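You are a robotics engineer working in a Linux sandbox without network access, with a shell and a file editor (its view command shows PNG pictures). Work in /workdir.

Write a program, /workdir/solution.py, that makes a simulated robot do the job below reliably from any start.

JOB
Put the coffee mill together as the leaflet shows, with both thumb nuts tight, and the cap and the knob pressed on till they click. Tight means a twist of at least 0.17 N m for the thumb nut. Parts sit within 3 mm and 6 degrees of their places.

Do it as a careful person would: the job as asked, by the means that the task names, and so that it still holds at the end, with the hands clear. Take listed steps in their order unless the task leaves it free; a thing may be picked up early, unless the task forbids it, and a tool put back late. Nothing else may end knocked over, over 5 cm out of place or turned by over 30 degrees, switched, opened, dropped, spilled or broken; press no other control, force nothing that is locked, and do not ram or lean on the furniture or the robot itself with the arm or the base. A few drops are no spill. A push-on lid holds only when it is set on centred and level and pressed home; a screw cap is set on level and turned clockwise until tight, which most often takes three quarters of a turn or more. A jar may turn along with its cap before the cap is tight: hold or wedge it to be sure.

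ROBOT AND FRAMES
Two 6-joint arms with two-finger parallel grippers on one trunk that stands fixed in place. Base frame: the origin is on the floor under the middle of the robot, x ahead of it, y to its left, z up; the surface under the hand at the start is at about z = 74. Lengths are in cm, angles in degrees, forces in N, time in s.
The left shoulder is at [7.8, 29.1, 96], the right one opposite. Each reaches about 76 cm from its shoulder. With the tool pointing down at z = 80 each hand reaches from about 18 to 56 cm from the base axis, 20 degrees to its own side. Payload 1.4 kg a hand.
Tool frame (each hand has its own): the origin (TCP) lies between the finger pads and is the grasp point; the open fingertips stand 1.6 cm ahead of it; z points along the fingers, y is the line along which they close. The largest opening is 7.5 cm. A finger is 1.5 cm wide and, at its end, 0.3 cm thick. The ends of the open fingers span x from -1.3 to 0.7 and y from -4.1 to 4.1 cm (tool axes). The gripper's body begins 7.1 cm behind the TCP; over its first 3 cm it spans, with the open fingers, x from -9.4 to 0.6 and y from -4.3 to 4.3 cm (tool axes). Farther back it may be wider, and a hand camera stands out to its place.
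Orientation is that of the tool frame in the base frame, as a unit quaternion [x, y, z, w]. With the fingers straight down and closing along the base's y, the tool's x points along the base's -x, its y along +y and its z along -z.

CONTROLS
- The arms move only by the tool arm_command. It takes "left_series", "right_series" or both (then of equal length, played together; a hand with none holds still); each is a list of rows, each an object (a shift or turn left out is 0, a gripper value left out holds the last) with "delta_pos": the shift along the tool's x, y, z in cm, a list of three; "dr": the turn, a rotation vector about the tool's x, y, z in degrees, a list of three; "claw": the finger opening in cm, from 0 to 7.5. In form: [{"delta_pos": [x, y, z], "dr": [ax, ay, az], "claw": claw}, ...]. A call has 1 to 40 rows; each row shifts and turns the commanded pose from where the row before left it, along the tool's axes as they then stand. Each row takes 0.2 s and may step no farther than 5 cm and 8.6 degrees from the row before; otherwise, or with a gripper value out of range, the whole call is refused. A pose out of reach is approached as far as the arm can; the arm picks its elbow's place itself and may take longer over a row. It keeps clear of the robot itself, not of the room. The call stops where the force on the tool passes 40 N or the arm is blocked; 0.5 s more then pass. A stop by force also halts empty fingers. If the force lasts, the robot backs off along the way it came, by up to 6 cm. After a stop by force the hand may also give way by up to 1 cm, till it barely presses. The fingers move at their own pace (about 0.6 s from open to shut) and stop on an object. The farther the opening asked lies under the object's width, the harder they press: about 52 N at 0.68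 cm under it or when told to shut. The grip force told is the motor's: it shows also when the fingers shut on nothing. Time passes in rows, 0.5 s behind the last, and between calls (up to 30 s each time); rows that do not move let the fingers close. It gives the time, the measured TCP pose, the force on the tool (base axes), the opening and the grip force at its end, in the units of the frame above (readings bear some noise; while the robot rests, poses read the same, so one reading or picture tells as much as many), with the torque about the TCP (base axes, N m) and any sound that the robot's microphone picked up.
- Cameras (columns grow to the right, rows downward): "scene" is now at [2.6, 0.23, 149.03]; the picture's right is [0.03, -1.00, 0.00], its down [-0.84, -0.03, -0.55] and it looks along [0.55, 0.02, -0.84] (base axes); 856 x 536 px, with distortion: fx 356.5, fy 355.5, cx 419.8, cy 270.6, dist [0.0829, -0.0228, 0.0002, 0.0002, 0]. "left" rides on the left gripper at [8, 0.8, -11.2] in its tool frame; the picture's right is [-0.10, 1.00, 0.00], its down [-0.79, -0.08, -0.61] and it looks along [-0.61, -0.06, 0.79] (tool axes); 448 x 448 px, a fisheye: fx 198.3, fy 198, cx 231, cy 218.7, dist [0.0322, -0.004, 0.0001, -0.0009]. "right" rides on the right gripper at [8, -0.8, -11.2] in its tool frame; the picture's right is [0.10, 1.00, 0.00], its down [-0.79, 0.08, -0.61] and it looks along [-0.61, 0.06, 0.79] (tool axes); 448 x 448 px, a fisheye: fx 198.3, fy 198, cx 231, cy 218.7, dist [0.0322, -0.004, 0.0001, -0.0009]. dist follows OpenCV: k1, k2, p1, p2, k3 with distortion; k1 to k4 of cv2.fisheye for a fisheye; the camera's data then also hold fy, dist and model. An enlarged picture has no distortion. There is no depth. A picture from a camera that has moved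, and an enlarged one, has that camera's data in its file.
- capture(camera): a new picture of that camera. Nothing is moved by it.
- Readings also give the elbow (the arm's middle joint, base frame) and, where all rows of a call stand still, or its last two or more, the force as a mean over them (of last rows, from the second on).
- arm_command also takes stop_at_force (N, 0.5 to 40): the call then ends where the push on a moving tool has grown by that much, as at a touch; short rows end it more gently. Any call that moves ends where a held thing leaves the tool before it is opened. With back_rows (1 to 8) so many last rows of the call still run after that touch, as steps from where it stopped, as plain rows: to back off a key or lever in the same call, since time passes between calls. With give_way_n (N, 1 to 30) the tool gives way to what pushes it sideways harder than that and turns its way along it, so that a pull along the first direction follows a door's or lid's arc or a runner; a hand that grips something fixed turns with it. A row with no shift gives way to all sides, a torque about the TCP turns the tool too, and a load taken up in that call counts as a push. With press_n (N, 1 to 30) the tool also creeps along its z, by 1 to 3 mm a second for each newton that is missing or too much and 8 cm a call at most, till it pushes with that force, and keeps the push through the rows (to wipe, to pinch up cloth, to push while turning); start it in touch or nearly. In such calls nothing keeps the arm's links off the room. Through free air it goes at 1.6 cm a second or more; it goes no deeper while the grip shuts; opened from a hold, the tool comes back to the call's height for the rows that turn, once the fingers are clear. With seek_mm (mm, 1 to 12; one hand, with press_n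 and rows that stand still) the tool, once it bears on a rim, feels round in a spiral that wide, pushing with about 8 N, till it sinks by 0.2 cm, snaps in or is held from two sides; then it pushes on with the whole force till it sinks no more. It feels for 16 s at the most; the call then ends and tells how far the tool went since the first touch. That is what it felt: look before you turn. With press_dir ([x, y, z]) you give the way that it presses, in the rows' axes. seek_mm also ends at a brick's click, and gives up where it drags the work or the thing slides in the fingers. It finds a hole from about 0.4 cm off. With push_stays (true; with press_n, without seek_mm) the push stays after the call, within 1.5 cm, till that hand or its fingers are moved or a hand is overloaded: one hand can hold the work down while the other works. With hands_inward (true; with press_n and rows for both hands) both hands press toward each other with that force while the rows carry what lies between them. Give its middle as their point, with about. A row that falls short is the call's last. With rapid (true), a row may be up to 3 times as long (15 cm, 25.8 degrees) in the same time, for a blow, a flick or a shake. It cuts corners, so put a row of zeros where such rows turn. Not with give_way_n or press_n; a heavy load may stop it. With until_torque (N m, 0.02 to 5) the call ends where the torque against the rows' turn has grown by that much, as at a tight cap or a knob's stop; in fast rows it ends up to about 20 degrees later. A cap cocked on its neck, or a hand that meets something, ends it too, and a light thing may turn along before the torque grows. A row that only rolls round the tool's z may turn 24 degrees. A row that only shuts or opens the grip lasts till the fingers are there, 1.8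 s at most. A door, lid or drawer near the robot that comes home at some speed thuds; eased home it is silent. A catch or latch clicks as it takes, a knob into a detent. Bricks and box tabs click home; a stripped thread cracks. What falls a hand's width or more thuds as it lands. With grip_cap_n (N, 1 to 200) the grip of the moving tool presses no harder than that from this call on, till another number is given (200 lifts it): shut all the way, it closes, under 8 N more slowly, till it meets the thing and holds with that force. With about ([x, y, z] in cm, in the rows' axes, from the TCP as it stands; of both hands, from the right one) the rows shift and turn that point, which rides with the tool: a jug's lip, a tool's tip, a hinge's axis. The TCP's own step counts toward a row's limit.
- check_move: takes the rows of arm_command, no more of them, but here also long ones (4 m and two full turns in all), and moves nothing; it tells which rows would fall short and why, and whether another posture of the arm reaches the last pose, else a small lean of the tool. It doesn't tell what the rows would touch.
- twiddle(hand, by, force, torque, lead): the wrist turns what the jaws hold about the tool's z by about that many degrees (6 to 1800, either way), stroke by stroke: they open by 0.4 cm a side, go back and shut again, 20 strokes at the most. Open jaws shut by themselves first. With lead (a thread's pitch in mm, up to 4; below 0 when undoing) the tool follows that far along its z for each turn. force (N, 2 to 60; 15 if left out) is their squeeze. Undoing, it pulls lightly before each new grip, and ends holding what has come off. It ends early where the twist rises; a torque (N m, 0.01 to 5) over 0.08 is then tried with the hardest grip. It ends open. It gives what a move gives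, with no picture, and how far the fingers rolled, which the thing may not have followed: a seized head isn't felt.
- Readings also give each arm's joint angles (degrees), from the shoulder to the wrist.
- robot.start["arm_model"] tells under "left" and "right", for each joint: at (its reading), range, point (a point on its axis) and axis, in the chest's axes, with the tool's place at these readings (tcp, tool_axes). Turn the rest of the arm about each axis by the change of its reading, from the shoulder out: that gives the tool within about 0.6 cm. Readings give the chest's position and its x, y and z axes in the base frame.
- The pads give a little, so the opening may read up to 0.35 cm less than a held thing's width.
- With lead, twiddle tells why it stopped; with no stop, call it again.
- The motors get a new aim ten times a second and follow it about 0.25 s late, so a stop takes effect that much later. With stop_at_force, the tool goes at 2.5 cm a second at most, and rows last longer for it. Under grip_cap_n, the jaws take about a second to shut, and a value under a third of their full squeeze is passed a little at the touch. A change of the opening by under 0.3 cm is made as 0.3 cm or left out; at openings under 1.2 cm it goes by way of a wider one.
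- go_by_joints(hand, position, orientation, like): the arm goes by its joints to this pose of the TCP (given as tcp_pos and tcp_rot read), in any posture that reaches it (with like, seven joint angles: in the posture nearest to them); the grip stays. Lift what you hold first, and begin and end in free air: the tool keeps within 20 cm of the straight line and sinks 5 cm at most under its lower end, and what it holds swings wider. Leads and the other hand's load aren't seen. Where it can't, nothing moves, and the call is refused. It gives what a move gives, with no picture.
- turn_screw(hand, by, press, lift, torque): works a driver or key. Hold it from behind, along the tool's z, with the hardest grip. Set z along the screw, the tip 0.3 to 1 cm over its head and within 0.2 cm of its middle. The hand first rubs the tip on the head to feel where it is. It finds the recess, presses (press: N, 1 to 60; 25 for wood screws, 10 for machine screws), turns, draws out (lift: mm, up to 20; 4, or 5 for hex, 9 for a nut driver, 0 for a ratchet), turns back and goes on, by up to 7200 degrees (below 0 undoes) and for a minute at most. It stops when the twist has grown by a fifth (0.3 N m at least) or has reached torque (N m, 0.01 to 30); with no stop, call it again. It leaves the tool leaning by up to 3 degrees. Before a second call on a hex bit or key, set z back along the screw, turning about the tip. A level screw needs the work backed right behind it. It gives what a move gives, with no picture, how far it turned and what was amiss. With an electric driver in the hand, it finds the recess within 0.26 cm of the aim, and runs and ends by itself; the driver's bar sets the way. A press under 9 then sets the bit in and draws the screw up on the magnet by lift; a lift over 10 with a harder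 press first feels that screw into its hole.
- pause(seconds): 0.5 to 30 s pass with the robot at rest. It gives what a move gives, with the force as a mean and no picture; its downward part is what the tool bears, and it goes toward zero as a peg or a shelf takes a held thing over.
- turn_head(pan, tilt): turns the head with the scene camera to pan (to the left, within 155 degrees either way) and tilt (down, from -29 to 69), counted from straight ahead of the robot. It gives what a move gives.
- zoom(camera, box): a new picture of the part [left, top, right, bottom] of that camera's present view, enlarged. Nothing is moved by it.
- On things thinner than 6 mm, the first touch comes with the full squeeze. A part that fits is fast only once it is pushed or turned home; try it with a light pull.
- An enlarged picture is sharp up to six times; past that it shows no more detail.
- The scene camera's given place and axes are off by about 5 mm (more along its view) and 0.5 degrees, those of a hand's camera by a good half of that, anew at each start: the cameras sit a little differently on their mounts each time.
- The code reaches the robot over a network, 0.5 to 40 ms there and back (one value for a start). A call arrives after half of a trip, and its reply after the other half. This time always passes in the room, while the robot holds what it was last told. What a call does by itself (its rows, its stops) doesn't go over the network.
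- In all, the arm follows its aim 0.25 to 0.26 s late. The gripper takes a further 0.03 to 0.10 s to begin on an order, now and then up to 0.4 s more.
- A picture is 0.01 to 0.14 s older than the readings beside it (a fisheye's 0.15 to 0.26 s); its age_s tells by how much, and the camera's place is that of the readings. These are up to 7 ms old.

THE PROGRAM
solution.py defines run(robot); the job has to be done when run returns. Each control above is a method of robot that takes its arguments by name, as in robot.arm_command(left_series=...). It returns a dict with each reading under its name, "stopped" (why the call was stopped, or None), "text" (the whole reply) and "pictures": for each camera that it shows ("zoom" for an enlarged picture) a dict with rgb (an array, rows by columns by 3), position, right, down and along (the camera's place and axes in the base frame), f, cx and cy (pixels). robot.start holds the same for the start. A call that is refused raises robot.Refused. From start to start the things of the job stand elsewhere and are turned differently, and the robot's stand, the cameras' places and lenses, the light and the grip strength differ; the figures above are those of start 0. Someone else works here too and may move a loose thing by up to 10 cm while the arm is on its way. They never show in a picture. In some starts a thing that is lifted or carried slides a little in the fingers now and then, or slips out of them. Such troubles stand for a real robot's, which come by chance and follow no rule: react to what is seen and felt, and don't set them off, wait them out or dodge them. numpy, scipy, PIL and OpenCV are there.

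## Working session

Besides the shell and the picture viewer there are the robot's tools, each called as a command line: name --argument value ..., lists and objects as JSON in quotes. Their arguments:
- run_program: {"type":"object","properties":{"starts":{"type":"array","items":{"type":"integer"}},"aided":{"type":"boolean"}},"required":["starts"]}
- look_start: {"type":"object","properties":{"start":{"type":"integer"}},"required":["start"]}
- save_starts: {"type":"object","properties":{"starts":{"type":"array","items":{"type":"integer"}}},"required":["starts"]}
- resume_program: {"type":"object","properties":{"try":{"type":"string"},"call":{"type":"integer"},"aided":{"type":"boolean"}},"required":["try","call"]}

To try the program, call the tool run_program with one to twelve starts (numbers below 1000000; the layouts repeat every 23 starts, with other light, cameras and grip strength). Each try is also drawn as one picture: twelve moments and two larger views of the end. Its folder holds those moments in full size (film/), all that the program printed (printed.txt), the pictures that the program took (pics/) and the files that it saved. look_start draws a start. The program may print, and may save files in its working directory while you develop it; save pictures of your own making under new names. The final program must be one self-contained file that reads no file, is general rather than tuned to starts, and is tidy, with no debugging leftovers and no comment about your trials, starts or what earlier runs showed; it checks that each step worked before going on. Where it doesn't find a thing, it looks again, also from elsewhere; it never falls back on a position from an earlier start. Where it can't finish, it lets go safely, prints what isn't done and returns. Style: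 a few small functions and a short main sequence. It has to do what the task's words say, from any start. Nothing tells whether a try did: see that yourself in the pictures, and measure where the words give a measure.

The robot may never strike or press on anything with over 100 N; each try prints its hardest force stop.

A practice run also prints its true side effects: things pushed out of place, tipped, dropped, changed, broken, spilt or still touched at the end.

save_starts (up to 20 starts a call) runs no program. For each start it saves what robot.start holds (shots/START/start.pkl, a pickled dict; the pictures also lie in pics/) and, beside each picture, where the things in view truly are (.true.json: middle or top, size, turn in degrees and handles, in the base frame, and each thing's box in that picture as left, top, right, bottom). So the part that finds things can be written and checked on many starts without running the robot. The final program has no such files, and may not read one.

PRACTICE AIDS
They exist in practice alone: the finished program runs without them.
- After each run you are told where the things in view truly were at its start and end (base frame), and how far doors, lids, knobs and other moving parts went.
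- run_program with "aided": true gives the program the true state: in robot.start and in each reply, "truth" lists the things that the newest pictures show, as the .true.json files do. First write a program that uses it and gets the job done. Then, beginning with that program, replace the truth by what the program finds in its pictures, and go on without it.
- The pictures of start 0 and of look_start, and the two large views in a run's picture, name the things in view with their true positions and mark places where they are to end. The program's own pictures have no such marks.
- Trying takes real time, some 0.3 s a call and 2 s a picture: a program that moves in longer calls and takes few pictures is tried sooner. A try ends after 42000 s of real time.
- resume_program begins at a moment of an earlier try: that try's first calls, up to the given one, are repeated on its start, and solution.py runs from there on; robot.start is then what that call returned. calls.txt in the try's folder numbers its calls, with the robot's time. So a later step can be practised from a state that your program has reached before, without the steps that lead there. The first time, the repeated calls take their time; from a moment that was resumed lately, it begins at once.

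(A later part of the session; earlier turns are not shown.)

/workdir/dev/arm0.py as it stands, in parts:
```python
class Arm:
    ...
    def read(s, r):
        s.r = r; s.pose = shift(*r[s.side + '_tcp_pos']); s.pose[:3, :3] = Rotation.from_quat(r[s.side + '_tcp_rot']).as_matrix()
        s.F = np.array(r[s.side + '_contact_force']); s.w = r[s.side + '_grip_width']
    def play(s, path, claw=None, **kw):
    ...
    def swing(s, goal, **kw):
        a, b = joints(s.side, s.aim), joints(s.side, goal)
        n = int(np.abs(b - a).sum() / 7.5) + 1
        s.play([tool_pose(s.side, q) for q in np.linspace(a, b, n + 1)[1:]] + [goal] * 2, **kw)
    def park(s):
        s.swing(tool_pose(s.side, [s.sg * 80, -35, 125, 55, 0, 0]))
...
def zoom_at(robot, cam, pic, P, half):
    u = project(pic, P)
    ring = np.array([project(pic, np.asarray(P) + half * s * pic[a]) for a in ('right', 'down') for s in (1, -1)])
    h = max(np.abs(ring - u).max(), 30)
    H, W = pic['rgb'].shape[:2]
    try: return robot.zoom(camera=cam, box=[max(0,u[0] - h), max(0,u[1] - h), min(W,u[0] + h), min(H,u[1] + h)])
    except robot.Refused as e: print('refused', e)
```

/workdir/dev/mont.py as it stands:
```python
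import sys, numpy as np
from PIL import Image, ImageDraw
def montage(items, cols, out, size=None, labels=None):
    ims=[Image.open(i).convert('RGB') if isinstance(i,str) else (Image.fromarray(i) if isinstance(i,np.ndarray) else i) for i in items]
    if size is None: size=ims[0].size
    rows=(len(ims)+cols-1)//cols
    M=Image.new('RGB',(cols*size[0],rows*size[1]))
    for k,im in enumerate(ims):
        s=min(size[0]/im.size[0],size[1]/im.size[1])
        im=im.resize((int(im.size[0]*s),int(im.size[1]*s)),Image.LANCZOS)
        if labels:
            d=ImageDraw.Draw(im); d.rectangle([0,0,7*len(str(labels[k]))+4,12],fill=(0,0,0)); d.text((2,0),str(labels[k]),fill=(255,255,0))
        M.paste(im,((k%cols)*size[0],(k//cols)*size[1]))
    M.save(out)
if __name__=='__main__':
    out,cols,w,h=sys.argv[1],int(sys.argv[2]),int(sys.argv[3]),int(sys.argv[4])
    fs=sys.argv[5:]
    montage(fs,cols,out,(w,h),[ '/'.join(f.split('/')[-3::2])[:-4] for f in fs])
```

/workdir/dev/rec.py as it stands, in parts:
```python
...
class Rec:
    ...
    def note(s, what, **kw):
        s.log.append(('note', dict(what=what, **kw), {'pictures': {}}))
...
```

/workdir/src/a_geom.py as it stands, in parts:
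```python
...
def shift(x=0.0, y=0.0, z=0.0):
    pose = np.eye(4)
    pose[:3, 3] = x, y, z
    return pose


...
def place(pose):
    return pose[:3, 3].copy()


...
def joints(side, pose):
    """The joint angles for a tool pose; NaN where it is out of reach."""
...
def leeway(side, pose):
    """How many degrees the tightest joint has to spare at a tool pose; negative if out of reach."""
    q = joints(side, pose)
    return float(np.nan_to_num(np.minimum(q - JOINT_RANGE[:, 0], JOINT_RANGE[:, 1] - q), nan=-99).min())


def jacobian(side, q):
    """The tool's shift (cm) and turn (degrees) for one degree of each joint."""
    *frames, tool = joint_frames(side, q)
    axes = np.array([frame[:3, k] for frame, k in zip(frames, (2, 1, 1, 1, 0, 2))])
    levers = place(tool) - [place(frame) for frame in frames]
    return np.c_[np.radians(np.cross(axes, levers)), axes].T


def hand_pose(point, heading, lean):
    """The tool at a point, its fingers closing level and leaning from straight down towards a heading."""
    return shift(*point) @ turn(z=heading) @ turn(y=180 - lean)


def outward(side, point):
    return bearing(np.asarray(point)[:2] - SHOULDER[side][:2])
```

run_program --starts '[1,2,3,4,5,6,7,8,9,10,11,12]' --aided true

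```text
start 1: the program ran to its end; ended at 17 s after 22 calls; force stops 0; side effects: none; picture: runs/005_start1/film.png
truly, at the start (base frame, cm): coffee mill case middle [62.2, 0.0, 79.7], turned -180.0 degrees; burr shaft middle [47.1, -14.2, 81.7], turned -56.0 degrees; ring burr middle [48.6, -4.2, 75.4], turned -94.0 degrees; bean hopper middle [52.0, 23.3, 76.3], turned 87.0 degrees; hopper lid middle [51.2, 47.9, 74.8], turned -26.0 degrees; steel spacer middle [45.4, 8.3, 74.5], turned -171.0 degrees; mill crank middle [51.3, -28.3, 75.0], turned 103.0 degrees; grounds drawer middle [37.8, 18.6, 76.2], turned -158.0 degrees; thumb nut middle [64.5, 14.0, 74.7], turned 90.0 degrees; thumb nut middle [41.0, 0.3, 74.7], turned 132.0 degrees; shaft cap middle [36.1, -14.8, 74.9], turned 149.0 degrees; crank knob middle [40.4, -38.2, 75.7], turned -86.0 degrees; shaft holder middle [47.1, -14.2, 75.0], turned -56.0 degrees
truly, at the end (base frame, cm): coffee mill case middle [62.2, 0.0, 79.7], turned -180.0 degrees; burr shaft middle [47.1, -14.2, 81.7], turned -56.0 degrees; ring burr middle [48.6, -4.2, 75.4], turned -94.0 degrees; bean hopper middle [52.0, 23.3, 76.3], turned 87.0 degrees; hopper lid middle [51.2, 47.9, 74.8], turned -26.0 degrees; steel spacer middle [45.4, 8.3, 74.5], turned -171.0 degrees; mill crank middle [51.3, -28.3, 75.0], turned 103.0 degrees; grounds drawer middle [37.8, 18.6, 76.2], turned -158.0 degrees; thumb nut middle [64.5, 14.0, 74.7], turned 90.0 degrees; thumb nut middle [41.0, 0.3, 74.7], turned 132.0 degrees; shaft cap middle [36.1, -14.8, 74.9], turned 149.0 degrees; crank knob middle [40.4, -38.2, 75.7], turned -86.0 degrees
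real 20 cpu 1 pics 19

start 2: the program ran to its end; ended at 15 s after 22 calls; force stops 0; side effects: none; picture: runs/005_start2/film.png
truly, at the start (base frame, cm): coffee mill case middle [55.3, 0.8, 79.7], turned -152.0 degrees; burr shaft middle [46.8, -19.4, 81.7], turned -58.0 degrees; ring burr middle [34.9, -5.1, 75.4], turned 113.0 degrees; bean hopper middle [57.6, 21.5, 76.3], turned -95.0 degrees; hopper lid middle [54.4, 40.0, 74.8], turned 96.0 degrees; steel spacer middle [67.2, -23.7, 74.5], turned 112.0 degrees; mill crank middle [46.8, -41.3, 75.0], turned -65.0 degrees; grounds drawer middle [37.7, 15.8, 76.2], turned -2.0 degrees; thumb nut middle [44.3, 30.0, 74.7], turned -67.0 degrees; thumb nut middle [33.9, 33.5, 74.7], turned -171.0 degrees; shaft cap middle [42.8, -10.7, 74.9], turned -160.0 degrees; crank knob middle [39.0, -26.4, 75.7], turned 47.0 degrees; shaft holder middle [46.8, -19.4, 75.0], turned -58.0 degrees
truly, at the end (base frame, cm): coffee mill case middle [55.3, 0.8, 79.7], turned -152.0 degrees; burr shaft middle [46.8, -19.4, 81.7], turned -58.0 degrees; ring burr middle [34.9, -5.1, 75.4], turned 113.0 degrees; bean hopper middle [57.6, 21.5, 76.3], turned -95.0 degrees; hopper lid middle [54.4, 40.0, 74.8], turned 96.0 degrees; steel spacer middle [67.2, -23.7, 74.5], turned 112.0 degrees; mill crank middle [46.8, -41.3, 75.0], turned -65.0 degrees; grounds drawer middle [37.7, 15.8, 76.2], turned -2.0 degrees; thumb nut middle [44.3, 30.0, 74.7], turned -67.0 degrees; thumb nut middle [33.9, 33.5, 74.7], turned -171.0 degrees; shaft cap middle [42.8, -10.7, 74.9], turned -160.0 degrees; crank knob middle [39.0, -26.4, 75.7], turned 47.0 degrees
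real 22 cpu 1 pics 19

start 3: the program ran to its end; ended at 18 s after 23 calls; force stops 0; side effects: none; picture: runs/005_start3/film.png
truly, at the start (base frame, cm): coffee mill case middle [42.3, 4.9, 79.7], turned 115.0 degrees; burr shaft middle [45.6, -12.8, 81.7], turned -108.0 degrees; ring burr middle [53.6, 17.9, 75.4], turned 12.0 degrees; bean hopper middle [72.7, 7.8, 76.3], turned 53.0 degrees; steel spacer middle [37.1, -18.0, 74.5], turned -26.0 degrees; mill crank middle [27.9, -13.9, 75.0], turned 8.0 degrees; grounds drawer middle [62.0, 24.3, 76.2], turned -136.0 degrees; thumb nut middle [59.3, 5.3, 74.7], turned 105.0 degrees; thumb nut middle [46.3, 20.8, 74.7], turned 25.0 degrees; shaft cap middle [52.1, 25.6, 74.9], turned 26.0 degrees; crank knob middle [29.5, -1.9, 75.7], turned -161.0 degrees; shaft holder middle [45.6, -12.8, 75.0], turned -108.0 degrees
truly, at the end (base frame, cm): coffee mill case middle [42.3, 4.9, 79.7], turned 115.0 degrees; burr shaft middle [45.6, -12.8, 81.7], turned -108.0 degrees; ring burr middle [53.6, 17.9, 75.4], turned 12.0 degrees; bean hopper middle [72.7, 7.8, 76.3], turned 53.0 degrees; hopper lid middle [77.1, 35.6, 74.8], turned 168.0 degrees; steel spacer middle [37.1, -18.0, 74.5], turned -26.0 degrees; mill crank middle [27.9, -13.9, 75.0], turned 8.0 degrees; grounds drawer middle [62.0, 24.3, 76.2], turned -136.0 degrees; thumb nut middle [59.3, 5.3, 74.7], turned 105.0 degrees; thumb nut middle [46.3, 20.8, 74.7], turned 25.0 degrees; shaft cap middle [52.1, 25.6, 74.9], turned 26.0 degrees; crank knob middle [29.5, -1.9, 75.7], turned -161.0 degrees
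real 25 cpu 1 pics 19

start 4: the program ran to its end; ended at 15 s after 22 calls; force stops 0; side effects: none; picture: runs/005_start4/film.png
truly, at the start (base frame, cm): coffee mill case middle [53.9, -11.1, 79.7], turned 153.0 degrees; burr shaft middle [49.6, -25.3, 81.7], turned -97.0 degrees; ring burr middle [34.3, -37.1, 75.4], turned 118.0 degrees; bean hopper middle [54.8, 9.5, 76.3], turned 73.0 degrees; hopper lid middle [33.6, 33.7, 74.8], turned -71.0 degrees; steel spacer middle [42.8, -26.9, 74.5], turned -96.0 degrees; mill crank middle [59.6, -31.3, 75.0], turned 138.0 degrees; grounds drawer middle [36.9, 14.1, 76.2], turned -41.0 degrees; thumb nut middle [57.0, 20.9, 74.7], turned -92.0 degrees; thumb nut middle [52.0, 21.3, 74.7], turned 160.0 degrees; shaft cap middle [35.6, -44.2, 74.9], turned -24.0 degrees; crank knob middle [32.1, -4.9, 75.7], turned -77.0 degrees; shaft holder middle [49.6, -25.3, 75.0], turned -97.0 degrees
truly, at the end (base frame, cm): coffee mill case middle [53.9, -11.1, 79.7], turned 153.0 degrees; burr shaft middle [49.6, -25.3, 81.7], turned -97.0 degrees; ring burr middle [34.3, -37.1, 75.4], turned 118.0 degrees; bean hopper middle [54.8, 9.5, 76.3], turned 73.0 degrees; hopper lid middle [33.6, 33.7, 74.8], turned -71.0 degrees; steel spacer middle [42.8, -26.9, 74.5], turned -96.0 degrees; mill crank middle [59.6, -31.3, 75.0], turned 138.0 degrees; grounds drawer middle [36.9, 14.1, 76.2], turned -41.0 degrees; thumb nut middle [57.0, 20.9, 74.7], turned -92.0 degrees; thumb nut middle [52.0, 21.3, 74.7], turned 160.0 degrees; shaft cap middle [35.6, -44.2, 74.9], turned -24.0 degrees; crank knob middle [32.1, -4.9, 75.7], turned -77.0 degrees
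real 22 cpu 1 pics 19

start 5: the program ran to its end; ended at 19 s after 23 calls; force stops 0; side effects: none; picture: runs/005_start5/film.png
truly, at the start (base frame, cm): coffee mill case middle [42.5, -28.0, 79.7], turned -3.0 degrees; burr shaft middle [50.0, -43.8, 81.7], turned -72.0 degrees; ring burr middle [58.8, -55.0, 75.4], turned -96.0 degrees; bean hopper middle [51.7, -1.5, 76.3], turned -3.0 degrees; hopper lid middle [47.6, 11.6, 74.8], turned 109.0 degrees; steel spacer middle [31.7, -35.9, 74.5], turned -28.0 degrees; mill crank middle [55.5, -18.5, 75.0], turned -86.0 degrees; grounds drawer middle [26.4, -23.7, 76.2], turned -48.0 degrees; thumb nut middle [38.8, -14.0, 74.7], turned -111.0 degrees; thumb nut middle [32.3, 7.3, 74.7], turned 175.0 degrees; shaft cap middle [32.2, -69.0, 74.9], turned -146.0 degrees; crank knob middle [32.3, -62.0, 75.7], turned 76.0 degrees; shaft holder middle [50.0, -43.8, 75.0], turned -72.0 degrees
truly, at the end (base frame, cm): coffee mill case middle [42.5, -28.0, 79.7], turned -3.0 degrees; burr shaft middle [50.0, -43.8, 81.7], turned -72.0 degrees; ring burr middle [58.8, -55.0, 75.4], turned -96.0 degrees; bean hopper middle [51.7, -1.5, 76.3], turned -3.0 degrees; hopper lid middle [47.6, 11.6, 74.8], turned 109.0 degrees; steel spacer middle [31.7, -35.9, 74.5], turned -28.0 degrees; mill crank middle [55.5, -18.5, 75.0], turned -86.0 degrees; grounds drawer middle [26.4, -23.7, 76.2], turned -48.0 degrees; thumb nut middle [38.8, -14.0, 74.7], turned -111.0 degrees; thumb nut middle [32.3, 7.3, 74.7], turned 175.0 degrees; shaft cap middle [32.2, -69.0, 74.9], turned -146.0 degrees; crank knob middle [32.3, -62.0, 75.7], turned 76.0 degrees
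real 25 cpu 1 pics 19

start 6: the program ran to its end; ended at 16 s after 22 calls; force stops 0; side effects: none; picture: runs/005_start6/film.png
truly, at the start (base frame, cm): coffee mill case middle [58.2, -2.3, 79.7], turned 17.0 degrees; burr shaft middle [51.0, -19.5, 81.7], turned -64.0 degrees; ring burr middle [42.3, -34.8, 75.4], turned 162.0 degrees; bean hopper middle [58.5, 19.5, 76.3], turned -135.0 degrees; hopper lid middle [40.3, 12.6, 74.8], turned -78.0 degrees; steel spacer middle [41.8, -21.0, 74.5], turned 144.0 degrees; mill crank middle [54.5, -42.9, 75.0], turned -110.0 degrees; grounds drawer middle [37.9, 29.0, 76.2], turned 124.0 degrees; thumb nut middle [46.5, -9.4, 74.7], turned -57.0 degrees; thumb nut middle [39.2, 5.5, 74.7], turned 166.0 degrees; shaft cap middle [48.5, -30.4, 74.9], turned 74.0 degrees; crank knob middle [69.5, -33.4, 75.7], turned -163.0 degrees; shaft holder middle [51.0, -19.5, 75.0], turned -64.0 degrees
truly, at the end (base frame, cm): coffee mill case middle [58.2, -2.3, 79.7], turned 17.0 degrees; burr shaft middle [51.0, -19.5, 81.7], turned -64.0 degrees; ring burr middle [42.3, -34.8, 75.4], turned 162.0 degrees; bean hopper middle [58.5, 19.5, 76.3], turned -135.0 degrees; hopper lid middle [40.3, 12.6, 74.8], turned -78.0 degrees; steel spacer middle [41.8, -21.0, 74.5], turned 144.0 degrees; mill crank middle [54.5, -42.9, 75.0], turned -110.0 degrees; grounds drawer middle [37.9, 29.0, 76.2], turned 124.0 degrees; thumb nut middle [46.5, -9.4, 74.7], turned -57.0 degrees; thumb nut middle [39.2, 5.5, 74.7], turned 166.0 degrees; shaft cap middle [48.5, -30.4, 74.9], turned 74.0 degrees; crank knob middle [69.5, -33.4, 75.7], turned -163.0 degrees
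real 20 cpu 1 pics 19

start 7: the program ran to its end; ended at 14 s after 22 calls; force stops 0; side effects: none; picture: runs/005_start7/film.png
truly, at the start (base frame, cm): coffee mill case middle [50.8, 12.0, 79.7], turned 29.0 degrees; burr shaft middle [53.3, -15.1, 81.7], turned -102.0 degrees; ring burr middle [47.2, -6.5, 75.4], turned 55.0 degrees; bean hopper middle [47.3, 41.9, 76.3], turned 155.0 degrees; hopper lid middle [32.7, 35.4, 74.8], turned -105.0 degrees; steel spacer middle [39.1, -10.3, 74.5], turned 13.0 degrees; mill crank middle [53.4, -36.9, 75.0], turned -87.0 degrees; grounds drawer middle [33.3, 21.5, 76.2], turned -13.0 degrees; thumb nut middle [30.3, -4.1, 74.7], turned 134.0 degrees; thumb nut middle [32.7, 43.1, 74.7], turned -10.0 degrees; shaft cap middle [58.7, -22.0, 74.9], turned -116.0 degrees; crank knob middle [30.6, -22.5, 75.7], turned -11.0 degrees; shaft holder middle [53.3, -15.1, 75.0], turned -102.0 degrees
truly, at the end (base frame, cm): coffee mill case middle [50.8, 12.0, 79.7], turned 29.0 degrees; burr shaft middle [53.3, -15.1, 81.7], turned -102.0 degrees; ring burr middle [47.2, -6.5, 75.4], turned 55.0 degrees; bean hopper middle [47.3, 41.9, 76.3], turned 155.0 degrees; hopper lid middle [32.7, 35.4, 74.8], turned -105.0 degrees; steel spacer middle [39.1, -10.3, 74.5], turned 13.0 degrees; mill crank middle [53.4, -36.9, 75.0], turned -87.0 degrees; grounds drawer middle [33.3, 21.5, 76.2], turned -13.0 degrees; thumb nut middle [30.3, -4.1, 74.7], turned 134.0 degrees; thumb nut middle [32.7, 43.1, 74.7], turned -10.0 degrees; shaft cap middle [58.7, -22.0, 74.9], turned -116.0 degrees; crank knob middle [30.6, -22.5, 75.7], turned -11.0 degrees
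real 23 cpu 1 pics 19

start 8: the program ran to its end; ended at 17 s after 22 calls; force stops 0; side effects: none; picture: runs/005_start8/film.png
truly, at the start (base frame, cm): coffee mill case middle [54.9, -3.6, 79.7], turned -110.0 degrees; burr shaft middle [63.8, -19.1, 81.7], turned -102.0 degrees; ring burr middle [36.4, 5.2, 75.4], turned -82.0 degrees; bean hopper middle [53.9, 17.7, 76.3], turned 134.0 degrees; hopper lid middle [54.1, 42.9, 74.8], turned 122.0 degrees; steel spacer middle [37.6, -2.1, 74.5], turned 161.0 degrees; mill crank middle [48.1, -17.4, 75.0], turned -169.0 degrees; grounds drawer middle [38.9, 41.7, 76.2], turned -11.0 degrees; thumb nut middle [37.2, 14.4, 74.7], turned 33.0 degrees; thumb nut middle [35.8, 22.3, 74.7], turned 159.0 degrees; shaft cap middle [36.1, -27.2, 74.9], turned -101.0 degrees; crank knob middle [49.8, -34.9, 75.7], turned 116.0 degrees
truly, at the end (base frame, cm): coffee mill case middle [54.9, -3.6, 79.7], turned -110.0 degrees; burr shaft middle [63.8, -19.1, 81.7], turned -102.0 degrees; ring burr middle [36.4, 5.2, 75.4], turned -82.0 degrees; bean hopper middle [53.9, 17.7, 76.3], turned 134.0 degrees; hopper lid middle [54.1, 42.9, 74.8], turned 122.0 degrees; steel spacer middle [37.6, -2.1, 74.5], turned 161.0 degrees; mill crank middle [48.1, -17.4, 75.0], turned -169.0 degrees; grounds drawer middle [38.9, 41.7, 76.2], turned -11.0 degrees; thumb nut middle [37.2, 14.4, 74.7], turned 33.0 degrees; thumb nut middle [35.8, 22.3, 74.7], turned 159.0 degrees; shaft cap middle [36.1, -27.2, 74.9], turned -101.0 degrees; crank knob middle [49.8, -34.9, 75.7], turned 116.0 degrees
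real 22 cpu 1 pics 19

start 9: the program ran to its end; ended at 19 s after 23 calls; force stops 0; side effects: none; picture: runs/005_start9/film.png
truly, at the start (base frame, cm): coffee mill case middle [52.3, -21.1, 79.7], turned -135.0 degrees; burr shaft middle [35.4, -16.3, 81.7], turned -134.0 degrees; ring burr middle [44.6, -7.6, 75.4], turned 99.0 degrees; bean hopper middle [65.7, -3.7, 76.3], turned -41.0 degrees; hopper lid middle [57.8, 7.0, 74.8], turned 71.0 degrees; steel spacer middle [25.8, -31.5, 74.5], turned -127.0 degrees; mill crank middle [33.0, -4.0, 75.0], turned 137.0 degrees; grounds drawer middle [41.4, 4.3, 76.2], turned 164.0 degrees; thumb nut middle [66.0, 15.4, 74.7], turned -41.0 degrees; thumb nut middle [51.1, 18.2, 74.7], turned -106.0 degrees; shaft cap middle [20.1, -30.6, 74.9], turned 79.0 degrees; crank knob middle [23.4, -16.9, 75.7], turned 95.0 degrees; shaft holder middle [35.4, -16.3, 75.0], turned -134.0 degrees
truly, at the end (base frame, cm): coffee mill case middle [52.3, -21.1, 79.7], turned -135.0 degrees; burr shaft middle [35.4, -16.3, 81.7], turned -134.0 degrees; ring burr middle [44.6, -7.6, 75.4], turned 99.0 degrees; bean hopper middle [65.7, -3.7, 76.3], turned -41.0 degrees; hopper lid middle [57.8, 7.0, 74.8], turned 71.0 degrees; steel spacer middle [25.8, -31.5, 74.5], turned -127.0 degrees; mill crank middle [33.0, -4.0, 75.0], turned 137.0 degrees; grounds drawer middle [41.4, 4.3, 76.2], turned 164.0 degrees; thumb nut middle [66.0, 15.4, 74.7], turned -41.0 degrees; thumb nut middle [51.1, 18.2, 74.7], turned -106.0 degrees; shaft cap middle [20.1, -30.6, 74.9], turned 79.0 degrees; crank knob middle [23.4, -16.9, 75.7], turned 95.0 degrees
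real 26 cpu 1 pics 19

start 10: the program ran to its end; ended at 18 s after 22 calls; force stops 0; side effects: none; picture: runs/005_start10/film.png
truly, at the start (base frame, cm): coffee mill case middle [57.3, -24.2, 79.7], turned -113.0 degrees; burr shaft middle [47.3, -6.6, 81.7], turned -59.0 degrees; ring burr middle [63.6, 6.2, 75.4], turned -99.0 degrees; bean hopper middle [52.9, 30.5, 76.3], turned -5.0 degrees; hopper lid middle [55.3, 47.3, 74.8], turned 21.0 degrees; steel spacer middle [37.4, -30.4, 74.5], turned 155.0 degrees; mill crank middle [32.6, -22.2, 75.0], turned 82.0 degrees; grounds drawer middle [35.4, 19.7, 76.2], turned -65.0 degrees; thumb nut middle [37.1, 34.7, 74.7], turned 37.0 degrees; thumb nut middle [41.3, 40.7, 74.7], turned 115.0 degrees; shaft cap middle [52.9, 11.0, 74.9], turned 101.0 degrees; crank knob middle [32.7, 4.0, 75.7], turned 59.0 degrees; shaft holder middle [47.3, -6.6, 75.0], turned -59.0 degrees
truly, at the end (base frame, cm): coffee mill case middle [57.3, -24.2, 79.7], turned -113.0 degrees; burr shaft middle [47.3, -6.6, 81.7], turned -59.0 degrees; ring burr middle [63.6, 6.2, 75.4], turned -99.0 degrees; bean hopper middle [52.9, 30.5, 76.3], turned -5.0 degrees; hopper lid middle [55.3, 47.3, 74.8], turned 21.0 degrees; steel spacer middle [37.4, -30.4, 74.5], turned 155.0 degrees; mill crank middle [32.6, -22.2, 75.0], turned 82.0 degrees; grounds drawer middle [35.4, 19.7, 76.2], turned -65.0 degrees; thumb nut middle [37.1, 34.7, 74.7], turned 37.0 degrees; thumb nut middle [41.3, 40.7, 74.7], turned 115.0 degrees; shaft cap middle [52.9, 11.0, 74.9], turned 101.0 degrees; crank knob middle [32.7, 4.0, 75.7], turned 59.0 degrees
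real 23 cpu 1 pics 19

start 11: the program ran to its end; ended at 18 s after 22 calls; force stops 0; side effects: none; picture: runs/005_start11/film.png
truly, at the start (base frame, cm): coffee mill case middle [44.3, -28.1, 79.7], turned -92.0 degrees; burr shaft middle [52.7, -6.1, 81.7], turned -62.0 degrees; ring burr middle [44.3, 2.1, 75.4], turned -32.0 degrees; bean hopper middle [33.3, 15.3, 76.3], turned 80.0 degrees; hopper lid middle [39.1, 29.3, 74.8], turned -166.0 degrees; steel spacer middle [36.4, 0.4, 74.5], turned 124.0 degrees; mill crank middle [31.7, -11.7, 75.0], turned -84.0 degrees; grounds drawer middle [29.0, 40.9, 76.2], turned -118.0 degrees; thumb nut middle [26.8, 30.5, 74.7], turned -88.0 degrees; thumb nut middle [49.7, 38.8, 74.7], turned 159.0 degrees; shaft cap middle [49.6, 15.2, 74.9], turned -8.0 degrees; crank knob middle [28.8, -31.9, 75.7], turned -6.0 degrees; shaft holder middle [52.7, -6.1, 75.0], turned -62.0 degrees
truly, at the end (base frame, cm): coffee mill case middle [44.3, -28.1, 79.7], turned -92.0 degrees; burr shaft middle [52.7, -6.1, 81.7], turned -62.0 degrees; ring burr middle [44.3, 2.1, 75.4], turned -32.0 degrees; bean hopper middle [33.3, 15.3, 76.3], turned 80.0 degrees; hopper lid middle [39.1, 29.3, 74.8], turned -166.0 degrees; steel spacer middle [36.4, 0.4, 74.5], turned 124.0 degrees; mill crank middle [31.7, -11.7, 75.0], turned -84.0 degrees; grounds drawer middle [29.0, 40.9, 76.2], turned -118.0 degrees; thumb nut middle [26.8, 30.5, 74.7], turned -88.0 degrees; thumb nut middle [49.7, 38.8, 74.7], turned 159.0 degrees; shaft cap middle [49.6, 15.2, 74.9], turned -8.0 degrees; crank knob middle [28.8, -31.9, 75.7], turned -6.0 degrees
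real 23 cpu 1 pics 19

start 12: the program ran to its end; ended at 19 s after 23 calls; force stops 0; side effects: none; picture: runs/005_start12/film.png
truly, at the start (base frame, cm): coffee mill case middle [56.5, 16.3, 79.7], turned 5.0 degrees; burr shaft middle [49.4, -0.3, 81.7], turned -118.0 degrees; ring burr middle [55.5, -9.9, 75.4], turned 52.0 degrees; bean hopper middle [58.9, 36.0, 76.3], turned -73.0 degrees; hopper lid middle [38.2, 36.8, 74.8], turned 173.0 degrees; steel spacer middle [31.4, -0.9, 74.5], turned 24.0 degrees; mill crank middle [42.0, -16.1, 75.0], turned 144.0 degrees; grounds drawer middle [40.0, 21.4, 76.2], turned -92.0 degrees; thumb nut middle [47.1, 35.6, 74.7], turned -132.0 degrees; thumb nut middle [30.2, 19.8, 74.7], turned -84.0 degrees; shaft cap middle [28.8, 7.7, 74.9], turned -48.0 degrees; crank knob middle [38.0, -30.3, 75.7], turned 63.0 degrees; shaft holder middle [49.4, -0.3, 75.0], turned -118.0 degrees
truly, at the end (base frame, cm): coffee mill case middle [56.5, 16.3, 79.7], turned 5.0 degrees; burr shaft middle [49.4, -0.3, 81.7], turned -118.0 degrees; ring burr middle [55.5, -9.9, 75.4], turned 52.0 degrees; bean hopper middle [58.9, 36.0, 76.3], turned -73.0 degrees; hopper lid middle [38.2, 36.8, 74.8], turned 173.0 degrees; steel spacer middle [31.4, -0.9, 74.5], turned 24.0 degrees; mill crank middle [42.0, -16.1, 75.0], turned 144.0 degrees; grounds drawer middle [40.0, 21.4, 76.2], turned -92.0 degrees; thumb nut middle [47.1, 35.6, 74.7], turned -132.0 degrees; thumb nut middle [30.2, 19.8, 74.7], turned -84.0 degrees; shaft cap middle [28.8, 7.7, 74.9], turned -48.0 degrees; crank knob middle [38.0, -30.3, 75.7], turned 63.0 degrees
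real 24 cpu 1 pics 19
```

```bash
cd /workdir
cat > dev/load.py <<'EOF'
import pickle, glob, numpy as np, sys
from PIL import Image
sys.path.insert(0, '/workdir/dev')
from mont import montage
np.set_printoptions(suppress=True, precision=2, linewidth=200)
def load(run, rgb=True):
    d = glob.glob(f'/workdir/runs/{run}')[0]
    log = pickle.load(open(d + '/log.pkl', 'rb'))
    fs = sorted(glob.glob(d + '/pics/*.png'), key=lambda f: int(f.split('/')[-1].split('_')[0]))
    n = sum(len(e[2]['pictures']) for e in log if e[0] != 'start')
    fs = fs[len(fs) - n:]
    pics = []
    for i, (name, kw, r) in enumerate(log):
        if name == 'start': continue
        for c, p in r['pictures'].items():
            p['file'] = fs[p['index']]; p['camera'] = kw.get('camera', c); p['kind'] = name; p['at'] = i; p['truth'] = truth(r)
            if rgb: p['rgb'] = np.array(Image.open(p['file']).convert('RGB'))
            pics.append(p)
    return log, pics
def truth(r):
    T = {}
    for t in r.get('truth', []):
        n = t['name'].split()[-1].replace('burr', 'ring')
        if n in T: n += '2'
        T[n] = t
    return T
EOF
python3 - <<'EOF'
import sys; sys.path.insert(0,'dev')
from load import *
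import cv2
out=[]
for s in (3,5,9,10):
    log,pics=load(f'005_start{s}')
    F=1100; M=np.zeros((1000,2300,3),np.uint8)
    for p in pics[1:7]:
        k=F/p['f']; A=np.array([[k,0,1150-k*p['cx']],[0,k,500-k*p['cy']]])
        cv2.warpAffine(p['rgb'],A,(2300,1000),M,borderMode=cv2.BORDER_TRANSPARENT)
    print([p['f'] for p in pics[1:7]])
    out.append(M)
montage(out,2,'tmp/a.png',(1000,435))
EOF
```

```text
[1095.3, 1131.0, 1137.7, 1135.5, 1130.4, 1096.9]
[1094.9, 1130.8, 1138.5, 1136.5, 1131.7, 1096.8]
[1094.9, 1131.0, 1138.2, 1135.8, 1131.0, 1097.1]
[1094.0, 1130.6, 1137.7, 1135.3, 1130.6, 1097.2]
```

View /workdir/tmp/a.png

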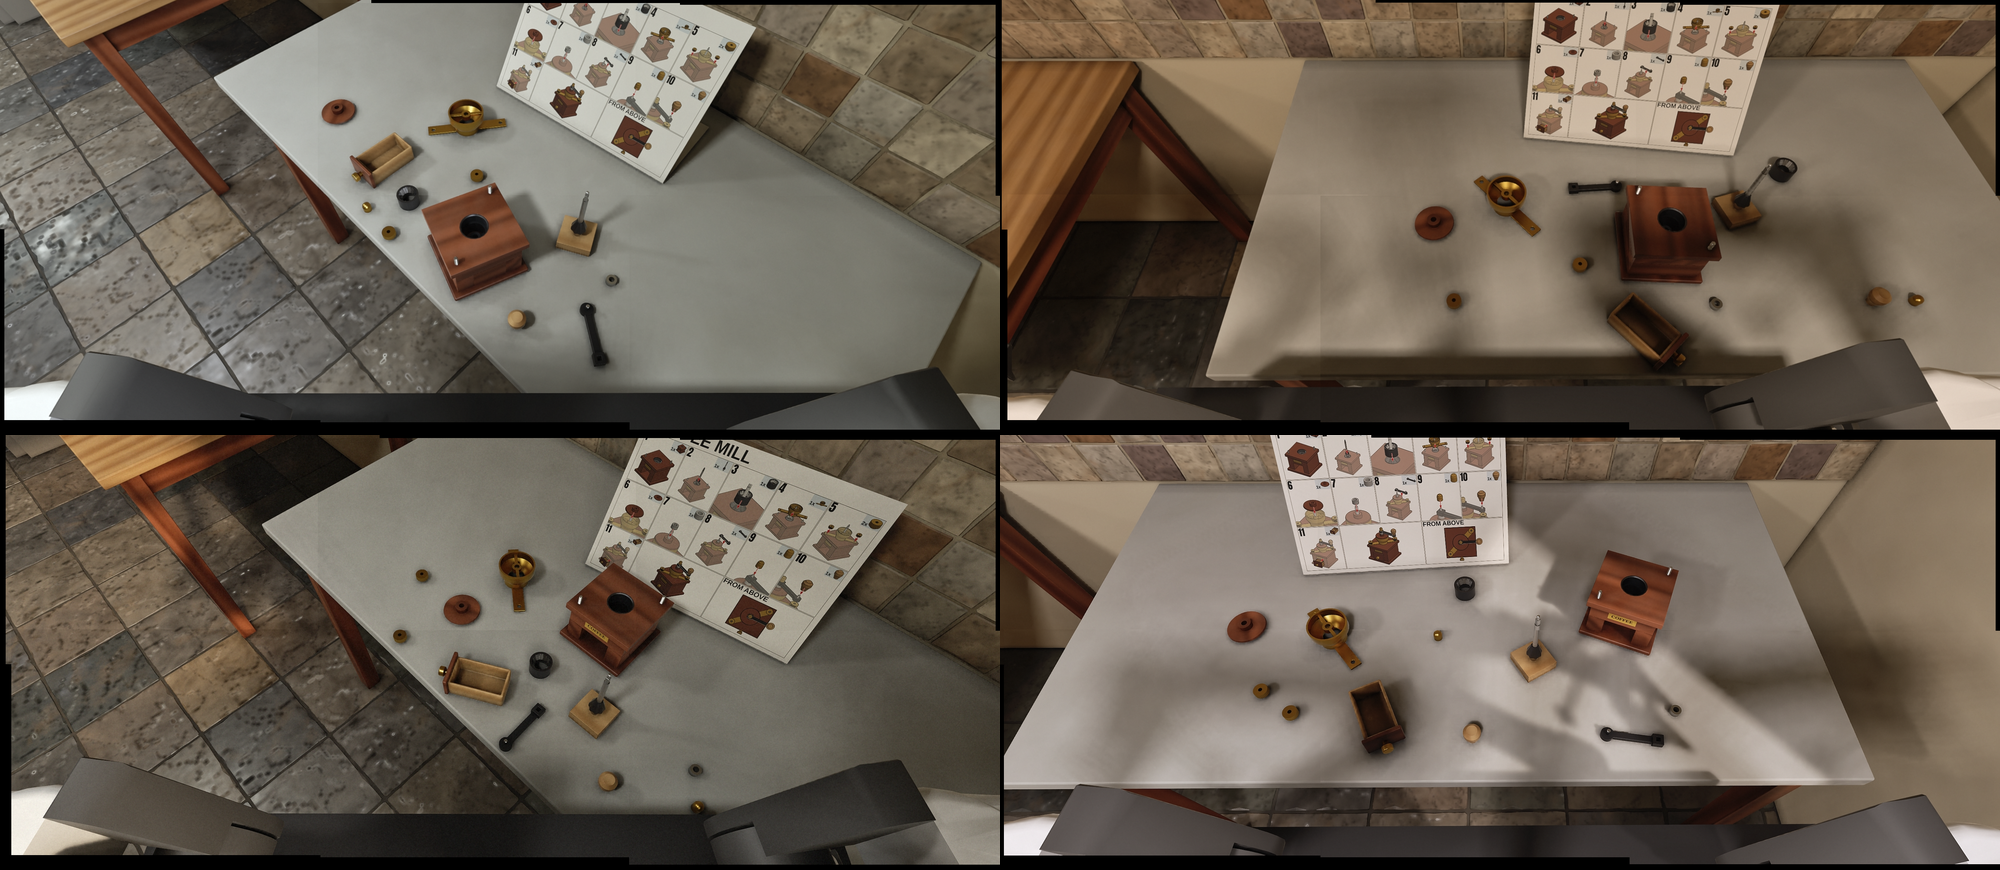

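```bash
cd /workdir; cat >> dev/arm0.py <<'EOF'
def campic(arm):
    st = arm.robot.start; p = dict(st['pictures'][arm.side])
    T0 = shift(*st[arm.side + '_tcp_pos']); T0[:3, :3] = Rotation.from_quat(st[arm.side + '_tcp_rot']).as_matrix()
    C = np.eye(4); C[:3] = np.c_[p['right'], p['down'], p['along'], p['position']]
    C = arm.pose @ inv(T0) @ C
    p['right'], p['down'], p['along'], p['position'] = C[:3].T
    return p
EOF
cat src/a_geom.py dev/arm0.py dev/rec.py > solution.py; cat >> solution.py <<'EOF'
def main(robot):
    L, R = Arm(robot, 'left'), Arm(robot, 'right')
    L.park(); R.park()
    robot.turn_head(pan=0, tilt=58)
    sc = robot.capture(camera='scene')['pictures']['scene']
    T = dict(robot.truth)
    c = np.array(T['case']['centre'])
    robot.note('view', part='case', truth=T['case'])
    zoom_at(robot, 'scene', sc, c, 10)
    rng = np.random.default_rng(1)
    for A in (L, R):
        A.swing(hand_pose([30, 25 * A.sg, 101], 0, 20))
        for w in (0, 2.0, 7.5):
            A.play([A.aim] * 6, claw=w); robot.note('view', part='fingers', w=A.w)
            zoom_at(robot, A.side, campic(A), place(A.pose), 3 + w * 0.3)
        k = 0
        while k < 18:
            p = [rng.uniform(30, 47), rng.uniform(-5, 25) * A.sg, rng.uniform(86, 100)]
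            P = hand_pose(p, outward(A.side, p) + rng.uniform(-1, 1) * (70 if k % 3 == 0 else 25), rng.uniform(0, 45))
            cam = P @ shift(8, 0, -11); d = c - place(cam); d /= norm(d)
            if leeway(A.side, P) < 8 or d @ P[:3, :3] @ [-0.35, 0, 0.93] < 0.85 or (d @ P[:3, :3])[0] < -0.6: continue
            k += 1
            A.swing(P); robot.note('view', part='case', truth=T['case'], pose=A.pose)
            zoom_at(robot, A.side, campic(A), c, 10)
        for n, t in T.items():
            if n in ('leaflet', 'holder', 'case') or t['centre'][1] * A.sg < 0 or t['centre'][0] > 60: continue
            q = np.array(t['centre']); q[2] = t['foot_top_z'][1]
            for lean, back, up, dh in ((15, 3, 3.5, -25), (48, 6, 6, 10)):
                if n == 'shaft': lean, back, up, dh = lean * 0.6 + 22, 8, (0 if lean < 20 else -4), 0
                h = outward(A.side, q) + dh
                P = hand_pose(q + [-back * np.cos(np.radians(h)), -back * np.sin(np.radians(h)), up], h, lean)
                if leeway(A.side, P) < 5: print('skip', n, lean); continue
                if leeway(A.side, shift(z=6) @ P) > 3: A.swing(shift(z=6) @ P)
                A.swing(P); robot.note('view', part=n.strip('2'), truth=t, pose=A.pose)
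                zoom_at(robot, A.side, campic(A), t['centre'], max(t['size']) * 0.55 + 1.8)
            A.swing(shift(z=8) @ A.aim)
        A.swing(hand_pose([30, 25 * A.sg, 101], 0, 20))
        A.park()
EOF
```

```text
(no output)
```

run_program --starts '[0,23,46]' --aided true

```text
start 0: the program ran to its end; ended at 389 s after 166 calls; force stops 0; side effects: none; picture: runs/006_start0/film.png
truly, at the start (base frame, cm): coffee mill case middle [55.6, 2.8, 79.7], turned -83.0 degrees; burr shaft middle [58.6, -10.3, 81.7], turned -109.0 degrees; ring burr middle [43.5, -20.0, 75.4], turned -13.0 degrees; bean hopper middle [51.5, 20.0, 76.3], turned 2.0 degrees; hopper lid middle [42.6, 33.9, 74.8], turned -73.0 degrees; steel spacer middle [38.2, -31.6, 74.5], turned -56.0 degrees; mill crank middle [47.5, -32.6, 75.0], turned -61.0 degrees; grounds drawer middle [37.8, 13.1, 76.2], turned 178.0 degrees; thumb nut middle [62.9, 32.6, 74.7], turned 46.0 degrees; thumb nut middle [38.9, 24.4, 74.7], turned -173.0 degrees; shaft cap middle [51.3, -23.8, 74.9], turned -151.0 degrees; crank knob middle [50.6, -17.6, 75.7], turned -29.0 degrees; shaft holder middle [58.6, -10.3, 75.0], turned -109.0 degrees
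truly, at the end (base frame, cm): coffee mill case middle [55.6, 2.8, 79.7], turned -83.0 degrees; burr shaft middle [58.6, -10.3, 81.7], turned -109.0 degrees; ring burr middle [43.5, -20.0, 75.4], turned -13.0 degrees; bean hopper middle [51.5, 20.0, 76.3], turned 2.0 degrees; hopper lid middle [42.6, 33.9, 74.8], turned -73.0 degrees; steel spacer middle [38.2, -31.6, 74.5], turned -56.0 degrees; mill crank middle [47.5, -32.6, 75.0], turned -61.0 degrees; grounds drawer middle [37.8, 13.1, 76.2], turned 178.0 degrees; thumb nut middle [62.9, 32.6, 74.7], turned 46.0 degrees; thumb nut middle [38.9, 24.4, 74.7], turned -173.0 degrees; shaft cap middle [51.3, -23.8, 74.9], turned -151.0 degrees; crank knob middle [50.6, -17.6, 75.7], turned -29.0 degrees
real 262 cpu 2 pics 64

start 23: the program ran to its end; ended at 387 s after 166 calls; force stops 0; side effects: none; picture: runs/006_start23/film.png
truly, at the start (base frame, cm): coffee mill case middle [55.6, 2.8, 79.7], turned -83.0 degrees; burr shaft middle [58.6, -10.3, 81.7], turned -109.0 degrees; ring burr middle [43.5, -20.0, 75.4], turned -13.0 degrees; bean hopper middle [51.5, 20.0, 76.3], turned 2.0 degrees; hopper lid middle [42.6, 33.9, 74.8], turned -73.0 degrees; steel spacer middle [38.2, -31.6, 74.5], turned -56.0 degrees; mill crank middle [47.5, -32.6, 75.0], turned -61.0 degrees; grounds drawer middle [37.8, 13.1, 76.2], turned 178.0 degrees; thumb nut middle [62.9, 32.6, 74.7], turned 46.0 degrees; thumb nut middle [38.9, 24.4, 74.7], turned -173.0 degrees; shaft cap middle [51.3, -23.8, 74.9], turned -151.0 degrees; crank knob middle [50.6, -17.6, 75.7], turned -29.0 degrees
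truly, at the end (base frame, cm): coffee mill case middle [55.6, 2.8, 79.7], turned -83.0 degrees; burr shaft middle [58.6, -10.3, 81.7], turned -109.0 degrees; ring burr middle [43.5, -20.0, 75.4], turned -13.0 degrees; bean hopper middle [51.5, 20.0, 76.3], turned 2.0 degrees; hopper lid middle [42.6, 33.9, 74.8], turned -73.0 degrees; steel spacer middle [38.2, -31.6, 74.5], turned -56.0 degrees; mill crank middle [47.5, -32.6, 75.0], turned -61.0 degrees; grounds drawer middle [37.8, 13.1, 76.2], turned 178.0 degrees; thumb nut middle [62.9, 32.6, 74.7], turned 46.0 degrees; thumb nut middle [38.9, 24.4, 74.7], turned -173.0 degrees; shaft cap middle [51.3, -23.8, 74.9], turned -151.0 degrees; crank knob middle [50.6, -17.6, 75.7], turned -29.0 degrees
real 257 cpu 2 pics 64

start 46: the program ran to its end; ended at 390 s after 166 calls; force stops 0; side effects: none; picture: runs/006_start46/film.png
truly, at the start (base frame, cm): coffee mill case middle [55.6, 2.8, 79.7], turned -83.0 degrees; burr shaft middle [58.6, -10.3, 81.7], turned -109.0 degrees; ring burr middle [43.5, -20.0, 75.4], turned -13.0 degrees; bean hopper middle [51.5, 20.0, 76.3], turned 2.0 degrees; hopper lid middle [42.6, 33.9, 74.8], turned -73.0 degrees; steel spacer middle [38.2, -31.6, 74.5], turned -56.0 degrees; mill crank middle [47.5, -32.6, 75.0], turned -61.0 degrees; grounds drawer middle [37.8, 13.1, 76.2], turned 178.0 degrees; thumb nut middle [62.9, 32.6, 74.7], turned 46.0 degrees; thumb nut middle [38.9, 24.4, 74.7], turned -173.0 degrees; shaft cap middle [51.3, -23.8, 74.9], turned -151.0 degrees; crank knob middle [50.6, -17.6, 75.7], turned -29.0 degrees; shaft holder middle [58.6, -10.3, 75.0], turned -109.0 degrees
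truly, at the end (base frame, cm): coffee mill case middle [55.6, 2.8, 79.7], turned -83.0 degrees; burr shaft middle [58.6, -10.3, 81.7], turned -109.0 degrees; ring burr middle [43.5, -20.0, 75.4], turned -13.0 degrees; bean hopper middle [51.5, 20.0, 76.3], turned 2.0 degrees; hopper lid middle [42.6, 33.9, 74.8], turned -73.0 degrees; steel spacer middle [38.2, -31.6, 74.5], turned -56.0 degrees; mill crank middle [47.5, -32.6, 75.0], turned -61.0 degrees; grounds drawer middle [37.8, 13.1, 76.2], turned 178.0 degrees; thumb nut middle [62.9, 32.6, 74.7], turned 46.0 degrees; thumb nut middle [38.9, 24.4, 74.7], turned -173.0 degrees; shaft cap middle [51.3, -23.8, 74.9], turned -151.0 degrees; crank knob middle [50.6, -17.6, 75.7], turned -29.0 degrees
real 264 cpu 2 pics 64
```

```bash
cd /workdir; python3 - <<'EOF'
import sys; sys.path.insert(0,'dev')
from load import *
exec(open('src/a_geom.py').read())
for s in (0,23,46):
    log,pics=load(f'006_start{s}')
    D={'left':[], 'right':[]}
    for i,(n,kw,r) in enumerate(log):
        if n=='note' and kw['what']=='aim':
            r=log[i-1][2]; sd=kw['side']
            P=shift(*r[sd+'_tcp_pos']); P[:3,:3]=Rotation.from_quat(r[sd+'_tcp_rot']).as_matrix()
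            q=joints(sd,P); J=jacobian(sd,q)
            tau=np.degrees(J[:3]).T@r[sd+'_contact_force']/100+J[3:].T@r[sd+'_wrist_torque']
            D[sd].append(np.r_[q-joints(sd,kw['aim']),tau])
    for sd in D:
        A=np.array(D[sd]); print(s,sd,'mean',A[:,:6].mean(0),'sd',A[:,:6].std(0),'tau sd',A[:,6:].std(0),'K',np.array([np.polyfit(A[:,j],A[:,6+j],1)[0]*57.3 for j in range(6)]))
log,pics=load('006_start0')
sel=[p for p in pics if log[p['at']-1][0]=='note' and log[p['at']-1][1].get('part') not in (None,'case')]
sel=sel[1:3]+[p for p in sel if log[p['at']-1][1]['part']!='fingers']+pics[8:10]
montage([p['rgb'][::-1,::-1].copy() for p in sel],6,'tmp/a.png',(330,330),[p['index'] for p in sel])
EOF
```

```text
0 left mean [ 0.14 -0.04 -0.    0.06  0.16 -0.03] sd [0.16 0.36 0.41 0.43 0.29 0.23] tau sd [0.24 0.32 0.57 0.4  0.1  0.04] K [ 22.76  -5.48  45.16 -19.66  -3.61   6.04]
0 right mean [ 0.1   0.13  0.   -0.19  0.12 -0.03] sd [0.19 0.34 0.32 0.32 0.34 0.2 ] tau sd [0.19 0.36 0.56 0.37 0.08 0.04] K [  5.84   1.15  40.56 -14.77  -1.56   3.03]
23 left mean [ 0.1  -0.13  0.15 -0.03  0.11 -0.1 ] sd [0.16 0.37 0.38 0.45 0.31 0.21] tau sd [0.18 0.25 0.48 0.3  0.09 0.05] K [15.62 -5.38 30.76 -9.02 -1.24  5.08]
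23 right mean [ 0.16  0.05 -0.04  0.02  0.17  0.06] sd [0.18 0.37 0.34 0.37 0.31 0.17] tau sd [0.16 0.29 0.47 0.3  0.07 0.04] K [ 10.13   9.47  47.33 -17.66   0.4    4.98]
46 left mean [ 0.17  0.   -0.04  0.08  0.14  0.02] sd [0.2  0.37 0.43 0.45 0.33 0.25] tau sd [0.18 0.23 0.4  0.28 0.08 0.04] K [ 13.86   4.63  20.11 -11.29  -3.77   3.6 ]
46 right mean [ 0.19  0.19 -0.07 -0.09  0.2   0.12] sd [0.21 0.35 0.42 0.42 0.29 0.23] tau sd [0.2  0.31 0.57 0.36 0.09 0.05] K [18.39 -1.36 23.54 -8.93 -4.02  5.32]
```

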